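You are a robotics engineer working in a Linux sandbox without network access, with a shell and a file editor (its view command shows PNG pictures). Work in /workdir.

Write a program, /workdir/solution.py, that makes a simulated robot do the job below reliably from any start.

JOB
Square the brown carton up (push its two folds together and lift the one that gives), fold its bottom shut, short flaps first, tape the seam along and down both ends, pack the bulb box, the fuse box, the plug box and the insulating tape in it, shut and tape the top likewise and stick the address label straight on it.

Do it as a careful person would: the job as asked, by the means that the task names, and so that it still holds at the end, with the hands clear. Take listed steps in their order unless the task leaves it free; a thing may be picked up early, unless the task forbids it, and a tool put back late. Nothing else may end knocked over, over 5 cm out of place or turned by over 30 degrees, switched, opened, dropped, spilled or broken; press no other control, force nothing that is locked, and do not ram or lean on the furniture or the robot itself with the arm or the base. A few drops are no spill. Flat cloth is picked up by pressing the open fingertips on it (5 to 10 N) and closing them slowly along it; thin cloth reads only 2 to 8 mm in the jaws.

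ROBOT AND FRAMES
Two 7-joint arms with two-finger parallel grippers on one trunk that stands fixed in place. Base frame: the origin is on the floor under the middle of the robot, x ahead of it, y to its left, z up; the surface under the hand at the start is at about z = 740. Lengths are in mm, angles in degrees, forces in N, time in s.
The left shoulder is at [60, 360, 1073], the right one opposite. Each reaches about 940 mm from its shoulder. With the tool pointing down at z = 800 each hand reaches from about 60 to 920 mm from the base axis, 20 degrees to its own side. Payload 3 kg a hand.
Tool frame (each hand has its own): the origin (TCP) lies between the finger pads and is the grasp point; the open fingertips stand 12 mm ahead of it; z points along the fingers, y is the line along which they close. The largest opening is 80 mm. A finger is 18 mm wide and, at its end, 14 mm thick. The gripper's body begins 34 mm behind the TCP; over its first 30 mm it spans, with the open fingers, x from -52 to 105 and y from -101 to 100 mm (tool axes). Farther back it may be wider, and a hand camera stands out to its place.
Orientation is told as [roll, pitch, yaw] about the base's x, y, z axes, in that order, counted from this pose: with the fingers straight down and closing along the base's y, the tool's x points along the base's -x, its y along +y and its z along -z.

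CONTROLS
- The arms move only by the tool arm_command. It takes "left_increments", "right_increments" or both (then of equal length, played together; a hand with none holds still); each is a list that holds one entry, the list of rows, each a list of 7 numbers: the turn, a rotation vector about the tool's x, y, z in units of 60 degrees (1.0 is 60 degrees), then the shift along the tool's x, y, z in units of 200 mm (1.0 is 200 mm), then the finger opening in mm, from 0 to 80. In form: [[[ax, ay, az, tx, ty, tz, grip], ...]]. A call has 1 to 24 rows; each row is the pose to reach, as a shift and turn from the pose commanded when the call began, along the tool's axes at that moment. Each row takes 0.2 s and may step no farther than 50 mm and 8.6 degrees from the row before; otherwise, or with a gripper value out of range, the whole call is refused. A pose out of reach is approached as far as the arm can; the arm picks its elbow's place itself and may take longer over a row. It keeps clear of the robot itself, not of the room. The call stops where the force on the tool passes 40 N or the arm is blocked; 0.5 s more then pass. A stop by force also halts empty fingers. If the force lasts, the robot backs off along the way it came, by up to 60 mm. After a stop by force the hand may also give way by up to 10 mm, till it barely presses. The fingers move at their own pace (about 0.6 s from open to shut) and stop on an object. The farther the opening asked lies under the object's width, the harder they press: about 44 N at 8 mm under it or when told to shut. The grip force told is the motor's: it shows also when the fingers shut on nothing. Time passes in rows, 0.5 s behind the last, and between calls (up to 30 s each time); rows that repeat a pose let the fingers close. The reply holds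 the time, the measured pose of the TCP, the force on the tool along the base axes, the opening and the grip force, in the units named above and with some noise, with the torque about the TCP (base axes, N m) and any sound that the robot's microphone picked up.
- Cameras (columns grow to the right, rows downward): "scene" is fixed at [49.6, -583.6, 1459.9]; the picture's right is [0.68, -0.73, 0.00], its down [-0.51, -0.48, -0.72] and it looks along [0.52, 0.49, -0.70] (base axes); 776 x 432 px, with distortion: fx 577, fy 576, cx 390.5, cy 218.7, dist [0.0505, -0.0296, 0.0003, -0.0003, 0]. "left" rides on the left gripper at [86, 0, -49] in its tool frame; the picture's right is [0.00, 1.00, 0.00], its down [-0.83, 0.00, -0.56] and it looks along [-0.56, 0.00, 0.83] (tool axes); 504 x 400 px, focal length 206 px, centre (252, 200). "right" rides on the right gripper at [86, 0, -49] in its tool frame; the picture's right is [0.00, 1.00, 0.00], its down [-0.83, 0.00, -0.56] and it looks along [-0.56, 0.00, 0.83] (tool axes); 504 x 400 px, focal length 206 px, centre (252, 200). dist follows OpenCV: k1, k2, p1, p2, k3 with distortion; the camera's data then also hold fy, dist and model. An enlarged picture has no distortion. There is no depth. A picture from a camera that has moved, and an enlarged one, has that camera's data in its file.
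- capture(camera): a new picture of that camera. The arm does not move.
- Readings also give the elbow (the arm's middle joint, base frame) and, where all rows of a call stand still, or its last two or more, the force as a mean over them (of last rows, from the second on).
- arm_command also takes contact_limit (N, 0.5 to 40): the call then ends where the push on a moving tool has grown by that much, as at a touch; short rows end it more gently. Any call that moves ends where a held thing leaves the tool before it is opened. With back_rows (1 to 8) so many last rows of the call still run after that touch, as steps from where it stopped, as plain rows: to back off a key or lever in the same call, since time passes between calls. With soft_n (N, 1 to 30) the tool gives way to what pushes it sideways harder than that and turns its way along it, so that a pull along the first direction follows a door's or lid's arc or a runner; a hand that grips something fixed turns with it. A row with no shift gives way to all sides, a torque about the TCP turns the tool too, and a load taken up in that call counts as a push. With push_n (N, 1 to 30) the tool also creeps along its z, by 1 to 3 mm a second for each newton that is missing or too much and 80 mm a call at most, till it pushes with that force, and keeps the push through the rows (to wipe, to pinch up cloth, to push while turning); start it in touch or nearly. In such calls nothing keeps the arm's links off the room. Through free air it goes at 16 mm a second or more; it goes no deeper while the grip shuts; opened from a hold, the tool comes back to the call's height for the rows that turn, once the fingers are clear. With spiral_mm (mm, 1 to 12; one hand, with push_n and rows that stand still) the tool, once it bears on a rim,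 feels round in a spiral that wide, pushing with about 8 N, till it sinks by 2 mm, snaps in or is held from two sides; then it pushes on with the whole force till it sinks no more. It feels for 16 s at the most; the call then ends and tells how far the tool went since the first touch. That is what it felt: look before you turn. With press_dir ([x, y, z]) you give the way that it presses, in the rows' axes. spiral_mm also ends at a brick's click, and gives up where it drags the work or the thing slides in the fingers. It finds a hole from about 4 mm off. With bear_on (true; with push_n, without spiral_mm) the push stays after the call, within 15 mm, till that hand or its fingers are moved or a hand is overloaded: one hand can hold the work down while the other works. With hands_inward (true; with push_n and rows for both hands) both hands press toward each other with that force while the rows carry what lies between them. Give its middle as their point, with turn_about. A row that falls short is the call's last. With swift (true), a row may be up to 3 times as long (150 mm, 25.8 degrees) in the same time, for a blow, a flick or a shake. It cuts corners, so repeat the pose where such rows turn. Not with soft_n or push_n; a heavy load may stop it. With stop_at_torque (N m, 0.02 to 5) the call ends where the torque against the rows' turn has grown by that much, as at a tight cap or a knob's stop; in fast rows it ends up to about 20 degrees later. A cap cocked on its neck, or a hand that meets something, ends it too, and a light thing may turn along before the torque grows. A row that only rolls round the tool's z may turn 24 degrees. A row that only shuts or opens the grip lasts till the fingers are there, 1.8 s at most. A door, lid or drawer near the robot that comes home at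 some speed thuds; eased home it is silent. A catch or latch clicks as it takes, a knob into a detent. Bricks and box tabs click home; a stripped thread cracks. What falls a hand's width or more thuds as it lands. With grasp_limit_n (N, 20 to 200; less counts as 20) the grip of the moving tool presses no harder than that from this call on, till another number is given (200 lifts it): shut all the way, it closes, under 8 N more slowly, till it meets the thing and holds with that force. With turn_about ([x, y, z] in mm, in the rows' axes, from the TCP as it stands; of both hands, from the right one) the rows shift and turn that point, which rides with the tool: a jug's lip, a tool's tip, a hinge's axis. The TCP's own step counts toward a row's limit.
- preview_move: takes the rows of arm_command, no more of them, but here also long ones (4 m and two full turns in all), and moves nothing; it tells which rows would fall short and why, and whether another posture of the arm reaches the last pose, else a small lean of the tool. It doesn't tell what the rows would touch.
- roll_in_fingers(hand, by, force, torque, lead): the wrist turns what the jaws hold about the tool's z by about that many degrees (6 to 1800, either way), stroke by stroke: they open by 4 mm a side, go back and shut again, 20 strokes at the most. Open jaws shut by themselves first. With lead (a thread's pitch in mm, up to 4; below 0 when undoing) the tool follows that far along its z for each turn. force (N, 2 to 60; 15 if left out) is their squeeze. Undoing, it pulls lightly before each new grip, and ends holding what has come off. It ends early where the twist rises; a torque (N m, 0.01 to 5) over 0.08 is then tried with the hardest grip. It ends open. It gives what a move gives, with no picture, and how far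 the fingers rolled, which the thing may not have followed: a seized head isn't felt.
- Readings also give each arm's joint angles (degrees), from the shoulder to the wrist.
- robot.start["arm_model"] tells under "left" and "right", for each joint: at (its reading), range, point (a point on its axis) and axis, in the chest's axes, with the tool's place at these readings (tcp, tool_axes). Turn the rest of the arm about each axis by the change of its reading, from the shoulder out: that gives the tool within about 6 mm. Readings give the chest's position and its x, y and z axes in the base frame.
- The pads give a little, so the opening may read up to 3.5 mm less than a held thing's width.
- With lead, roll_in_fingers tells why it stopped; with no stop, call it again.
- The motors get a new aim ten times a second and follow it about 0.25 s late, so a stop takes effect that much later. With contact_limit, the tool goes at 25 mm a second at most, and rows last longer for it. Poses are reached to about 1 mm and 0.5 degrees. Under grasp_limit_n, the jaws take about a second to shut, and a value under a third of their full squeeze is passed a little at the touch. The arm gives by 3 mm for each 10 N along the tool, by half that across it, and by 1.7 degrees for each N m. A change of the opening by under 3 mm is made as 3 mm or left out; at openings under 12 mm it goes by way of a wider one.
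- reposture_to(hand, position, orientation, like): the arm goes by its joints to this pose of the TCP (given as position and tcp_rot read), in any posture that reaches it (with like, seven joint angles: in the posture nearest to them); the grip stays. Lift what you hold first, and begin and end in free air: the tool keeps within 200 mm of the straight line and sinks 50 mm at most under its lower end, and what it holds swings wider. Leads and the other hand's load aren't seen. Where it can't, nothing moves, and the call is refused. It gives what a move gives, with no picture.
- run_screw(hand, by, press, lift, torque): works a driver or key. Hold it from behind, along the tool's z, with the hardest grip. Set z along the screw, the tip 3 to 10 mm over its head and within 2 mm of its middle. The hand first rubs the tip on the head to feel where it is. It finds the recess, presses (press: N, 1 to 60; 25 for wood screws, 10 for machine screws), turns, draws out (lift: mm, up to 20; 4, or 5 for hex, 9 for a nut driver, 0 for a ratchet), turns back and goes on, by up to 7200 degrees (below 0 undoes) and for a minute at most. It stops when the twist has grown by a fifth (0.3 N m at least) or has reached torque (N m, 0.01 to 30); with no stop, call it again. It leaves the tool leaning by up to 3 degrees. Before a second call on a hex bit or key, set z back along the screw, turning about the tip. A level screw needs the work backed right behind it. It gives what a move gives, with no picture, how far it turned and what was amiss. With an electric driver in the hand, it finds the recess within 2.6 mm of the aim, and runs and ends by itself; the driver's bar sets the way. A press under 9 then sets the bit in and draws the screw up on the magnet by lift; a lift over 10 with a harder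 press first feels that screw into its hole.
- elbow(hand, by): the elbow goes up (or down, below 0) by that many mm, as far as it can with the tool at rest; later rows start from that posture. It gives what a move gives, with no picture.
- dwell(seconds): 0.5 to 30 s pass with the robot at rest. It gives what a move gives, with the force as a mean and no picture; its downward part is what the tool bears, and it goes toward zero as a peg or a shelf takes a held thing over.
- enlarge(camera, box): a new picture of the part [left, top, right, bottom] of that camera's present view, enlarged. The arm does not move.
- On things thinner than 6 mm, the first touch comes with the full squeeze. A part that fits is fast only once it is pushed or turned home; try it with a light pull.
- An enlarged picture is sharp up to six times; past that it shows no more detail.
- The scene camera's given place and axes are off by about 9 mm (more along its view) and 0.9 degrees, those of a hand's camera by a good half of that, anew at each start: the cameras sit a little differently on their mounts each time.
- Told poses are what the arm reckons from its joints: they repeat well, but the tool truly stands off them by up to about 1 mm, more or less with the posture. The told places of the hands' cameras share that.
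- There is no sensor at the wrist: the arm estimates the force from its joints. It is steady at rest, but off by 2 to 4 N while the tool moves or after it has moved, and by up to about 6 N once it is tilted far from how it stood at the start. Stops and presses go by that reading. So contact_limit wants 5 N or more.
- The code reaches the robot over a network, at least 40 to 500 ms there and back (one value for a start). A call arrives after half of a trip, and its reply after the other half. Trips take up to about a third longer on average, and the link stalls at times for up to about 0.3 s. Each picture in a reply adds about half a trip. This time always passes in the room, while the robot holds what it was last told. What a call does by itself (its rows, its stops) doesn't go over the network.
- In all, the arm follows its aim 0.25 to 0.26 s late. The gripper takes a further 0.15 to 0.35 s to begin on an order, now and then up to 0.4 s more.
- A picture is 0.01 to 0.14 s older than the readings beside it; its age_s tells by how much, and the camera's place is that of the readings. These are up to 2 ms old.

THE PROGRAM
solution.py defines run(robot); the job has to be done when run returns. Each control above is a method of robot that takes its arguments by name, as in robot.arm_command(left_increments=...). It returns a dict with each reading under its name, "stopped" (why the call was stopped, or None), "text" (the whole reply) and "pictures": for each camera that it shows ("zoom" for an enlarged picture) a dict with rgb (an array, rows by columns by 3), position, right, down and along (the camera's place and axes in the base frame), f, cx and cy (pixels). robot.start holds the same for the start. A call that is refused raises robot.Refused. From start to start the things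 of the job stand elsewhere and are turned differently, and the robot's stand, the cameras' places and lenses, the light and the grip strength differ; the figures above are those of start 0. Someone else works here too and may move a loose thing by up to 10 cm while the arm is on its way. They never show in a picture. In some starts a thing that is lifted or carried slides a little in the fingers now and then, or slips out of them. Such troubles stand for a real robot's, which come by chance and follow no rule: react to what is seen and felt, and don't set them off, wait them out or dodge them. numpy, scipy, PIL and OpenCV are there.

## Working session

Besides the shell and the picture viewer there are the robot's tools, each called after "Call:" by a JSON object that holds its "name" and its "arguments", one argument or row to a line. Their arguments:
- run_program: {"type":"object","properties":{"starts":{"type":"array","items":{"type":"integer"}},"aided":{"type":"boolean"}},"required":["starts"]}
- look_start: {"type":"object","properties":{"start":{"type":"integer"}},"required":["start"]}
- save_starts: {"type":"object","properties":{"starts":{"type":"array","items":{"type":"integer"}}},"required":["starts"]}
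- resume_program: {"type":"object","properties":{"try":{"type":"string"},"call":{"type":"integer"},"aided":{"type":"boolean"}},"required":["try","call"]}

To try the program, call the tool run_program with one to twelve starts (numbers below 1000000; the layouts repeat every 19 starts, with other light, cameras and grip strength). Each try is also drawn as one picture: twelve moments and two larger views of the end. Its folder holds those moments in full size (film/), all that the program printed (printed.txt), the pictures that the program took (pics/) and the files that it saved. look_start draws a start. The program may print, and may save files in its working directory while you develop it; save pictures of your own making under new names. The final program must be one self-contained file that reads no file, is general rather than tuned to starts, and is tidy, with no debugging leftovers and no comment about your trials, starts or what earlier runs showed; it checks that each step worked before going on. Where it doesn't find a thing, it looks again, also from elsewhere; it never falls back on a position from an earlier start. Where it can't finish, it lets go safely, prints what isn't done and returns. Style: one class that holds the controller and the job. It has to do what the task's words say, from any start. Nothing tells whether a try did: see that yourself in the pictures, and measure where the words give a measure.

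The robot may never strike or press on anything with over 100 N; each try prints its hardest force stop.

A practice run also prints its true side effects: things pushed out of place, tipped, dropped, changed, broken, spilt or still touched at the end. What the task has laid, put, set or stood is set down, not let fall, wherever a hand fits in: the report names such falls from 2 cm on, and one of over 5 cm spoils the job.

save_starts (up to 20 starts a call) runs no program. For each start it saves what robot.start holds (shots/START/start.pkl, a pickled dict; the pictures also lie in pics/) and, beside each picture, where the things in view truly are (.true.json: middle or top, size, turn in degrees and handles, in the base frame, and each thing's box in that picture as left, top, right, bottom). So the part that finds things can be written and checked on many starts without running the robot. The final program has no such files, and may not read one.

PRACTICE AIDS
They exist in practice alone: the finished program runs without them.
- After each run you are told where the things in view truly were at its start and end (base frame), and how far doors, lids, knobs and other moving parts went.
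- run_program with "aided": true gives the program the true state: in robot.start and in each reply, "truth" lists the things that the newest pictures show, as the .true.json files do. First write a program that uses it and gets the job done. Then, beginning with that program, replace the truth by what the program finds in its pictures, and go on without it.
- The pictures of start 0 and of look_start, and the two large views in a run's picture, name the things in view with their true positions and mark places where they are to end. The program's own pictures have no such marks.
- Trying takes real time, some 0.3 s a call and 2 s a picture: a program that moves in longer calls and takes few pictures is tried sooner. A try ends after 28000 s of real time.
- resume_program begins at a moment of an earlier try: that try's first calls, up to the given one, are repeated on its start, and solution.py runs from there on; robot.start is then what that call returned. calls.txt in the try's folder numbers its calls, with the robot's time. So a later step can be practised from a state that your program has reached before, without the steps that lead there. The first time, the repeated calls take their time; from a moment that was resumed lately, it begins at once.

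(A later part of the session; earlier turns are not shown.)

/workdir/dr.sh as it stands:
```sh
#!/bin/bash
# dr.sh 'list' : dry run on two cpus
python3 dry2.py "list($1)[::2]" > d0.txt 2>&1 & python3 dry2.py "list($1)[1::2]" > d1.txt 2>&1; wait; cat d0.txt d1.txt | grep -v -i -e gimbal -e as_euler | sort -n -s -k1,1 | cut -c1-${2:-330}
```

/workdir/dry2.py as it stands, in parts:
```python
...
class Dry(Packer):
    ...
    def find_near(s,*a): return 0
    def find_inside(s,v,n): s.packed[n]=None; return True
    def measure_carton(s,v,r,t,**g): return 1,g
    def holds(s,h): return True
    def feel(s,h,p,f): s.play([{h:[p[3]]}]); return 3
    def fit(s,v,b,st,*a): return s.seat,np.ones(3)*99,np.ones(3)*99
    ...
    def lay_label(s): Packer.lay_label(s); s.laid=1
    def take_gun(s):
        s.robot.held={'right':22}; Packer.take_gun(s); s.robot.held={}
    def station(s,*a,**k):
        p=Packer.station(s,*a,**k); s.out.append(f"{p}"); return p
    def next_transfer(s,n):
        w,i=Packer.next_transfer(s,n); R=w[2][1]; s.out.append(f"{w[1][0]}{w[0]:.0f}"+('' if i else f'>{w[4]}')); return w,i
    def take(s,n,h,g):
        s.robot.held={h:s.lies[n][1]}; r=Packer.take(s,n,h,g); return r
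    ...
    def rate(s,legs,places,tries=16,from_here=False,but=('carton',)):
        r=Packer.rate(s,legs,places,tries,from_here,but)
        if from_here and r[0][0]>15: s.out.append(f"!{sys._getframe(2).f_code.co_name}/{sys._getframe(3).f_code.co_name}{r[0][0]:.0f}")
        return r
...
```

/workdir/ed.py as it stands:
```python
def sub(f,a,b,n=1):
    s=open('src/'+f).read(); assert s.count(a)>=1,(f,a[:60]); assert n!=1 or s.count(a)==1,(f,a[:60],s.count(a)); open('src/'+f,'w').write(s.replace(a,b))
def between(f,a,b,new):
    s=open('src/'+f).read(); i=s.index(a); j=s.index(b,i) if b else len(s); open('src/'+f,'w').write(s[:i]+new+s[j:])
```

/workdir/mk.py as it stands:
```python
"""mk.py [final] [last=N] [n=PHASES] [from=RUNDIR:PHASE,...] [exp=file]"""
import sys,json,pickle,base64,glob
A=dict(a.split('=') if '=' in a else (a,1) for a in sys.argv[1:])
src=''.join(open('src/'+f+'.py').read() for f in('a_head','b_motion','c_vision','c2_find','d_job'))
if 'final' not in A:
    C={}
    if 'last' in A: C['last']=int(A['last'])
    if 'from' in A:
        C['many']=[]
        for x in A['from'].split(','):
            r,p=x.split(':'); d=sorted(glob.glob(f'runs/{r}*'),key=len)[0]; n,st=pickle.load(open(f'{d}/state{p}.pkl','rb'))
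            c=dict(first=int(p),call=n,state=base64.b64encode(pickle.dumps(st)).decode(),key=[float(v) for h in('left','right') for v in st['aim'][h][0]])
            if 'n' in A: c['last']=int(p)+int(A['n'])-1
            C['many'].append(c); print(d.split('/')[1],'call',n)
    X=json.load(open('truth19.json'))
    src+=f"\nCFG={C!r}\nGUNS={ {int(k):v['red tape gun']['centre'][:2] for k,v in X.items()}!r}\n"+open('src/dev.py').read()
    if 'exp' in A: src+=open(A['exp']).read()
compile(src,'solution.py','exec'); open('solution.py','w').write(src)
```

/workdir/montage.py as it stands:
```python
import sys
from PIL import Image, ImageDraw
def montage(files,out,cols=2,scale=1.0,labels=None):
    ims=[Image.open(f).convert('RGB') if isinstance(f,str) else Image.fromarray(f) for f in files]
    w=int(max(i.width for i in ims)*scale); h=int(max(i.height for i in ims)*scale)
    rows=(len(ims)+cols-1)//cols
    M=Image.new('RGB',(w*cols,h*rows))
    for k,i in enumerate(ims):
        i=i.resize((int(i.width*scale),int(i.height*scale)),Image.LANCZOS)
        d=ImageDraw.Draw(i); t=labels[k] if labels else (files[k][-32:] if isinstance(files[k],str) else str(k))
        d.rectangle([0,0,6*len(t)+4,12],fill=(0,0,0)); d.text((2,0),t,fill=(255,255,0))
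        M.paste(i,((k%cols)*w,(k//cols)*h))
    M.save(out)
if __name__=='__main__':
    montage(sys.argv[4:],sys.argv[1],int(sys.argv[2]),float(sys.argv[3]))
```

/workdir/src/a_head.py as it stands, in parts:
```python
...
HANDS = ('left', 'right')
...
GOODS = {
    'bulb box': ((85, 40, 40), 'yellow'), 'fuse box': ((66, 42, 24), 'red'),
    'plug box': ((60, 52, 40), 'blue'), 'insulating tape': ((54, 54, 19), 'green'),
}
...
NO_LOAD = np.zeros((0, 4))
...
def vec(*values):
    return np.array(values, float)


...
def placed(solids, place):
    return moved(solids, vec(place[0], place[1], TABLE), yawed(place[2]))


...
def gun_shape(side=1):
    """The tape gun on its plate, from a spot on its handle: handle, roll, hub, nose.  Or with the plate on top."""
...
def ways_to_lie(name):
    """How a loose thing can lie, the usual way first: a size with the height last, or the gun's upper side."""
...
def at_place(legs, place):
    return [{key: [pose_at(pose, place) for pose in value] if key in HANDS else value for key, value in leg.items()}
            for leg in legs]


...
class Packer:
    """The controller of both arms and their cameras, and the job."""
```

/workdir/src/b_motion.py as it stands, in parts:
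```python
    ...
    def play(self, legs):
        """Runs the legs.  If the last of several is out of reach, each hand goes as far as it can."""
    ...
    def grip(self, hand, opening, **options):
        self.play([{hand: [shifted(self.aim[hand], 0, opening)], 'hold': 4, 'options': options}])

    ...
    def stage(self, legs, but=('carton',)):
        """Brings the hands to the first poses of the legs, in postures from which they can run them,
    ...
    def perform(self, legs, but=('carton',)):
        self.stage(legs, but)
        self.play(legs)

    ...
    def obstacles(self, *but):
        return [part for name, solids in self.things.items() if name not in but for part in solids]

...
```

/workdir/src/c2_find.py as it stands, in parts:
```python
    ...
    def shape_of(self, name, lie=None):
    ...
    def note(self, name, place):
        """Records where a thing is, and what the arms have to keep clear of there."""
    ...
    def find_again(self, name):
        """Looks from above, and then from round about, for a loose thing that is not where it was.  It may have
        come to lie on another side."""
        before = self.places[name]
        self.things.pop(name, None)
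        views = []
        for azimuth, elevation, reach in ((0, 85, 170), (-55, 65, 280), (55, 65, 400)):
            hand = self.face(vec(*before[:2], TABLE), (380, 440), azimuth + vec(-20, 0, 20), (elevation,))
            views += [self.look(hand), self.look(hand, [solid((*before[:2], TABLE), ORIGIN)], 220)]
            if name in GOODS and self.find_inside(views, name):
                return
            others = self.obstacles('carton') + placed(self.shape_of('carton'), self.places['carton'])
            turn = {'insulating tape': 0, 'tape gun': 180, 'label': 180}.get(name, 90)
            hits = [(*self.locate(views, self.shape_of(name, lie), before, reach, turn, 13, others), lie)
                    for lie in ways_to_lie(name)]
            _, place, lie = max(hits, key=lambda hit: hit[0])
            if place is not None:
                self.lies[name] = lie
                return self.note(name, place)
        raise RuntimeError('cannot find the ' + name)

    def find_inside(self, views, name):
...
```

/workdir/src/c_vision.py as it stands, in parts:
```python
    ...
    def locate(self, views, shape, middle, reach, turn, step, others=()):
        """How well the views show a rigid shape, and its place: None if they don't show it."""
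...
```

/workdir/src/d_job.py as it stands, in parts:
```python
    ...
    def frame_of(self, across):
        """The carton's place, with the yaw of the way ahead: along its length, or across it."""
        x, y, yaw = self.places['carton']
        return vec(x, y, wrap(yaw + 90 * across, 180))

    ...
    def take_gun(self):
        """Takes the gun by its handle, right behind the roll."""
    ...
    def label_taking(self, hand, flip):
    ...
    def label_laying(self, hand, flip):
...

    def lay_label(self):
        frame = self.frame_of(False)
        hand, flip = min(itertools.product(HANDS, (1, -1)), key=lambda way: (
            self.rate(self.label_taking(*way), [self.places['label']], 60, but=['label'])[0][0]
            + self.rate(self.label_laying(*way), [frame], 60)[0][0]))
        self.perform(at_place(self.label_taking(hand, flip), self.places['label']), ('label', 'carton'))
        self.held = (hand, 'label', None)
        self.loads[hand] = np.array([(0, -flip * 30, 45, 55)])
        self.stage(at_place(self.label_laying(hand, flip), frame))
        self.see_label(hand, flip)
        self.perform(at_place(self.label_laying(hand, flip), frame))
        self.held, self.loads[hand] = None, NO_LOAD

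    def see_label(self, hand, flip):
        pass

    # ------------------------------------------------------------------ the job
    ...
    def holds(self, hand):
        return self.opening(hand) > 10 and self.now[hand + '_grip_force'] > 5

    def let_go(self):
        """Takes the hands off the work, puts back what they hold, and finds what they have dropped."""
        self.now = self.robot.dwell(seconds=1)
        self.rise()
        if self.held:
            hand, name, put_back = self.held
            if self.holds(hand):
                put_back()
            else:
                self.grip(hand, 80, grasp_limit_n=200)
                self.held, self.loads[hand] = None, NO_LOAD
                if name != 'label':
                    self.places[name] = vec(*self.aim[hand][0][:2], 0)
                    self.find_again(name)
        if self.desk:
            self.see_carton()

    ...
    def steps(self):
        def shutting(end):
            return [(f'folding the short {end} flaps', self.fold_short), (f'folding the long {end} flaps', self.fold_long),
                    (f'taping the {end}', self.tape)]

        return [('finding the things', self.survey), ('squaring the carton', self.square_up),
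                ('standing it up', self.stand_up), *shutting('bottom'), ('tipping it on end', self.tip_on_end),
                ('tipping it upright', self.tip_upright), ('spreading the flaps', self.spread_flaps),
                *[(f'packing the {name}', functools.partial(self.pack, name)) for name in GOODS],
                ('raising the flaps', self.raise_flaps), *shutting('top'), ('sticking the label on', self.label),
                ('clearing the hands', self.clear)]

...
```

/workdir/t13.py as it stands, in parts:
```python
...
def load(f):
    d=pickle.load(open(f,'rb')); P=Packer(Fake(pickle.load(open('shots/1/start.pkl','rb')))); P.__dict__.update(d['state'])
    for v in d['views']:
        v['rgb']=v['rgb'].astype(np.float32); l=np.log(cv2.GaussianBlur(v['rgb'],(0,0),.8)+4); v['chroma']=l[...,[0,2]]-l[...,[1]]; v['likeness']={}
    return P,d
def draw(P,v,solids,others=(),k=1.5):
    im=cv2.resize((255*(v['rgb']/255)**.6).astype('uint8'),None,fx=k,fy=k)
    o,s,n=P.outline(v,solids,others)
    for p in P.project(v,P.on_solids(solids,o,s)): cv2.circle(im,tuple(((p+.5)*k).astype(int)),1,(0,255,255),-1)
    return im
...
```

```bash
cd /workdir; cat t13.py; cat lg.py
```

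```text
from dry2 import *
from montage import montage
np.set_printoptions(precision=1)
def load(f):
    d=pickle.load(open(f,'rb')); P=Packer(Fake(pickle.load(open('shots/1/start.pkl','rb')))); P.__dict__.update(d['state'])
    for v in d['views']:
        v['rgb']=v['rgb'].astype(np.float32); l=np.log(cv2.GaussianBlur(v['rgb'],(0,0),.8)+4); v['chroma']=l[...,[0,2]]-l[...,[1]]; v['likeness']={}
    return P,d
def draw(P,v,solids,others=(),k=1.5):
    im=cv2.resize((255*(v['rgb']/255)**.6).astype('uint8'),None,fx=k,fy=k)
    o,s,n=P.outline(v,solids,others)
    for p in P.project(v,P.on_solids(solids,o,s)): cv2.circle(im,tuple(((p+.5)*k).astype(int)),1,(0,255,255),-1)
    return im
if __name__=='__main__':
    ims=[]
    def shape(seat):
        axes = about(LEFT, seat[2]) @ FINGERS_DOWN
        S=[solid((-33, 0, 29), (64, 9, 15), colour='red'), solid((90, 24.5, 28), (53, 53, 24), colour='orange', sides=24),solid((194.2,-36.5,28),(12.5,12.5,24),colour='orange',sides=12)]
        return moved(S, vec(seat[0], 0, seat[1]) - 29 * axes[:, 2], axes)
    for f in ('v183','v191'):
        P,d=load(f'runs/066_start1/{f}_gun.pkl'); ims.append(draw(P,d['views'][0],moved(shape((3,0,22.4)),*d['pose'])))
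    montage(ims,'v/a.png',2,1,['a','b'])
"""lg.py RUN [n] [width] [all|pattern] : notes (or all lines) of runs"""
import re,sys,glob
a=sys.argv[1:]+[None]*4; n=int(a[1] or 999); w=int(a[2] or 230)
for d in sorted(glob.glob('runs/%s*'%a[0])):
    out=[]
    for l in open(d+'/log.txt'):
        l=l.rstrip()
        if ' capture ' in l or ' enlarge ' in l: continue
        if a[3] in(None,'') and not (l[0]=='#' or 'STOP' in l or 'EXC' in l or ('>>' in l and 'rip' not in l)): continue
        if a[3] not in(None,'','all','q') and not re.search(a[3],l): continue
        for p in (r'; the commanded pose.*',r' q\[[^]]*\]' if a[3]!='q' else 'zzz',r' T\[[^]]*\]',r'arm_com ',r' \(the readings are from after the stop\)'): l=re.sub(p,'',l)
        out.append(re.sub(' +',' ',l)[:w])
    print('==',d[5:]); print('\n'.join(out[-n:]))
```

```bash
cd /workdir && cat > e7.py <<'E'
from ed import *
sub('d_job.py',"""                ('raising the flaps', self.raise_flaps), *shutting('top'), ('sticking the label on', self.label),
                ('clearing the hands', self.clear)]""","""                ('raising the flaps', self.raise_flaps), *shutting('top'), ('sticking the label on', self.label),
                ('putting the tape gun back', self.fetch_gun), ('clearing the hands', self.clear)]""")
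between('d_job.py',"    def lay_label(self):","    def see_label",'''    def lay_label(self):
        def lay():
            self.stage(at_place(self.label_laying(hand, flip), frame))
            self.see_label(hand, flip)
            self.perform(at_place(self.label_laying(hand, flip), frame))
            self.held, self.loads[hand] = None, NO_LOAD

        frame = self.frame_of(False)
        hand, flip = min(itertools.product(HANDS, (1, -1)), key=lambda way: (
            self.rate(self.label_taking(*way), [self.places['label']], 60, but=['label'])[0][0]
            + self.rate(self.label_laying(*way), [frame], 60)[0][0]))
        self.perform(at_place(self.label_taking(hand, flip), self.places['label']), ('label', 'carton'))
        self.held, self.loads[hand] = (hand, 'label', lay), np.array([(0, -flip * 30, 45, 55)])
        lay()

''')
sub('d_job.py',"""            if self.holds(hand):
                put_back()
            else:
                self.grip(hand, 80, grasp_limit_n=200)
                self.held, self.loads[hand] = None, NO_LOAD
                if name != 'label':
                    self.places[name] = vec(*self.aim[hand][0][:2], 0)
                    self.find_again(name)
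""","""            if name == 'label' or self.holds(hand):
                put_back()
            else:
                self.grip(hand, 80, grasp_limit_n=200)
                self.held, self.loads[hand] = None, NO_LOAD
                self.places[name] = vec(*self.aim[hand][0][:2], 0)
                self.find_again(name)
""")
s=open('dry2.py').read()
s=s.replace("""    def take_gun(s):
        s.robot.held={'right':22}; Packer.take_gun(s); s.robot.held={}
""","""    def take_gun(s):
        s.robot.held={'right':22}; Packer.take_gun(s)
    def return_gun(s): Packer.return_gun(s); s.robot.held={}
    def press_tail(s,pose_of,hs): s.play([{'right':[pose_of(h,12) for h in hs]}]); return 12
    def move(s,**k):
        r=Packer.move(s,**k); s.rips+=k.get('step')==5; return r
""").replace("s.play([{h:[p[3]]}]); return 3","s.play([{h:[p[5]]}]); return 5").replace("def find_inside(s,v,n): s.packed[n]=None; return True","def find_inside(s,v,n): s.packed[n]=None; return True")
open('dry2.py','w').write(s)
E
python3 e7.py && time ./dr.sh '[2,12]' 500
```

```text
2 |0 |1 [ 551 -173 37] |2 [ 407 -186 10] |3 |4 [ 464 -210 40] |5 |6 [ 542 -282 0] |7 [ 597 -186 0] |8 |9 r5 |10 r5 |11 r15 |12 r6 |13 |14 [ 597 -186 0] |15 [ 584 -114 30] |16 |17 |18 |19 calls 494 t1002 cpu82 []
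12 |0 |1 [ 447 -224 0] drag[41 38 14] [ 447 -224 0] |2 [ 402 -224 10] |3 |4 [ 474 -200 40] |5 |6 [ 507 -368 0] |7 [ 562 -296 0] |8 |9 r3 |10 r5 |11 r6 |12 r10 |13 |14 [ 552 -248 10] |15 [ 549 -200 30] |16 |17 |18 |19 calls 491 t998 cpu88 []
real	1m28.904s
user	2m41.401s
sys	0m5.797s
```

```bash
cd /workdir && cat > t19.py <<'E'
from t13 import *
P,d=load('runs/075_start8/v514_again.pkl'); P.lies={n:ways_to_lie(n)[0] for n in (*GOODS,'tape gun')}
V=d['views']; print(len(V),P.places['tape gun'],list(P.things))
others=P.obstacles('carton','tape gun')+placed(P.shape_of('carton'),P.places['carton'])
for n in (2,4,6):
  for lie in (1,-1):
    t=time.time(); r=P.locate(V[:n],gun_shape(lie),P.places['tape gun'],(170,280,400)[n//2-1],180,13,others); print(n,lie,r,time.time()-t)
    if lie<0 and r[1] is not None: pl=r[1]
montage([draw(P,v,placed(gun_shape(-1),pl)) for v in V[1::2]],'v/a.png',3,.7,list('abc'))
E
python3 t19.py
```

```text
4 [ 741.1 -668.9 -151.7] ['leaflet', 'carton', 'label', 'bulb box', 'fuse box', 'plug box', 'insulating tape', 'tape gun']
2 1 (0.0, None) 0.4695761203765869
2 -1 (np.float64(0.1506782423557965), array([ 680. , -733.9, -269.5])) 0.3544445037841797
4 1 (np.float64(0.08442135627628107), array([ 766.3, -692.2, -169.6])) 1.0865285396575928
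4 -1 (np.float64(0.6903142880089093), array([ 519.3, -671.1,   -2.7])) 0.7066879272460938
6 1 (np.float64(0.08442135627628107), array([ 766.3, -692.2, -169.6])) 1.730288028717041
6 -1 (np.float64(0.6903142880089093), array([ 519.3, -671.1,   -2.7])) 1.342684030532837
```

```bash
cd /workdir && grep -a -h '^# near' runs/07*/log.txt | awk '{print $3,$4,$NF}' | sort | awk '{k=$1" "$2; a[k]=a[k]" "$3} END{for(k in a) print k,a[k]}'; grep -a -h '^# again' runs/07*/log.txt | head
```

```text
fuse box  q0.00 q0.33 q0.33 q0.35 q0.36 q0.40 q0.42 q0.45 q0.46
tape gun  q0.37 q0.38 q0.40 q0.40 q0.40 q0.40 q0.41 q0.41 q0.41 q0.42 q0.42 q0.43 q0.43 q0.45 q0.45 q0.46 q0.47 q0.47 q0.48 q0.48 q0.48 q0.48 q0.48 q0.49 q0.49 q0.49 q0.50 q0.50 q0.50 q0.50 q0.51 q0.51 q0.51 q0.51 q0.52 q0.52 q0.52 q0.52 q0.53 q0.53 q0.53 q0.53 q0.53 q0.53 q0.53 q0.54 q0.55 q0.55 q0.55 q0.55 q0.55 q0.56 q0.56
label 0.2  q0.75
insulating tape  q0.12 q0.18 q0.19 q0.32 q0.32 q0.35 q0.48 q0.65
bulb box  q0.19 q0.20 q0.43 q0.51 q0.53 q0.58 q0.63 q0.63 q0.63 q0.66
plug box  q0.30 q0.40 q0.42 q0.43 q0.48 q0.48 q0.49 q0.50
# again tape gun
# again tape gun [441.5 -331.8 -18.1] None err [1.4 -0.6 0.9] 
# again fuse box
# again fuse box [395.4 105.4 -99.6] (66, 42, 24) err [0.4 0.4 -0.6] 
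# again tape gun
# again tape gun [741.1 -668.9 -151.7] None err [225.4 35.2 29.3] 
```

```bash
cd /workdir && cat > e7.py <<'E'
from ed import *
sub('c2_find.py',"""            _, place, lie = max(hits, key=lambda hit: hit[0])
            if place is not None:
                self.lies[name] = lie
                return self.note(name, place)
        raise RuntimeError('cannot find the ' + name)
""","""            quality, place, lie = max(hits, key=lambda hit: hit[0])
            if quality > 0.3:
                break
        if place is None:
            self.note(name, before)
            raise RuntimeError('cannot find the ' + name)
        self.lies[name] = lie
        self.note(name, place)
""")
E
python3 e7.py && python3 mk.py
```

```text
(no output)
```

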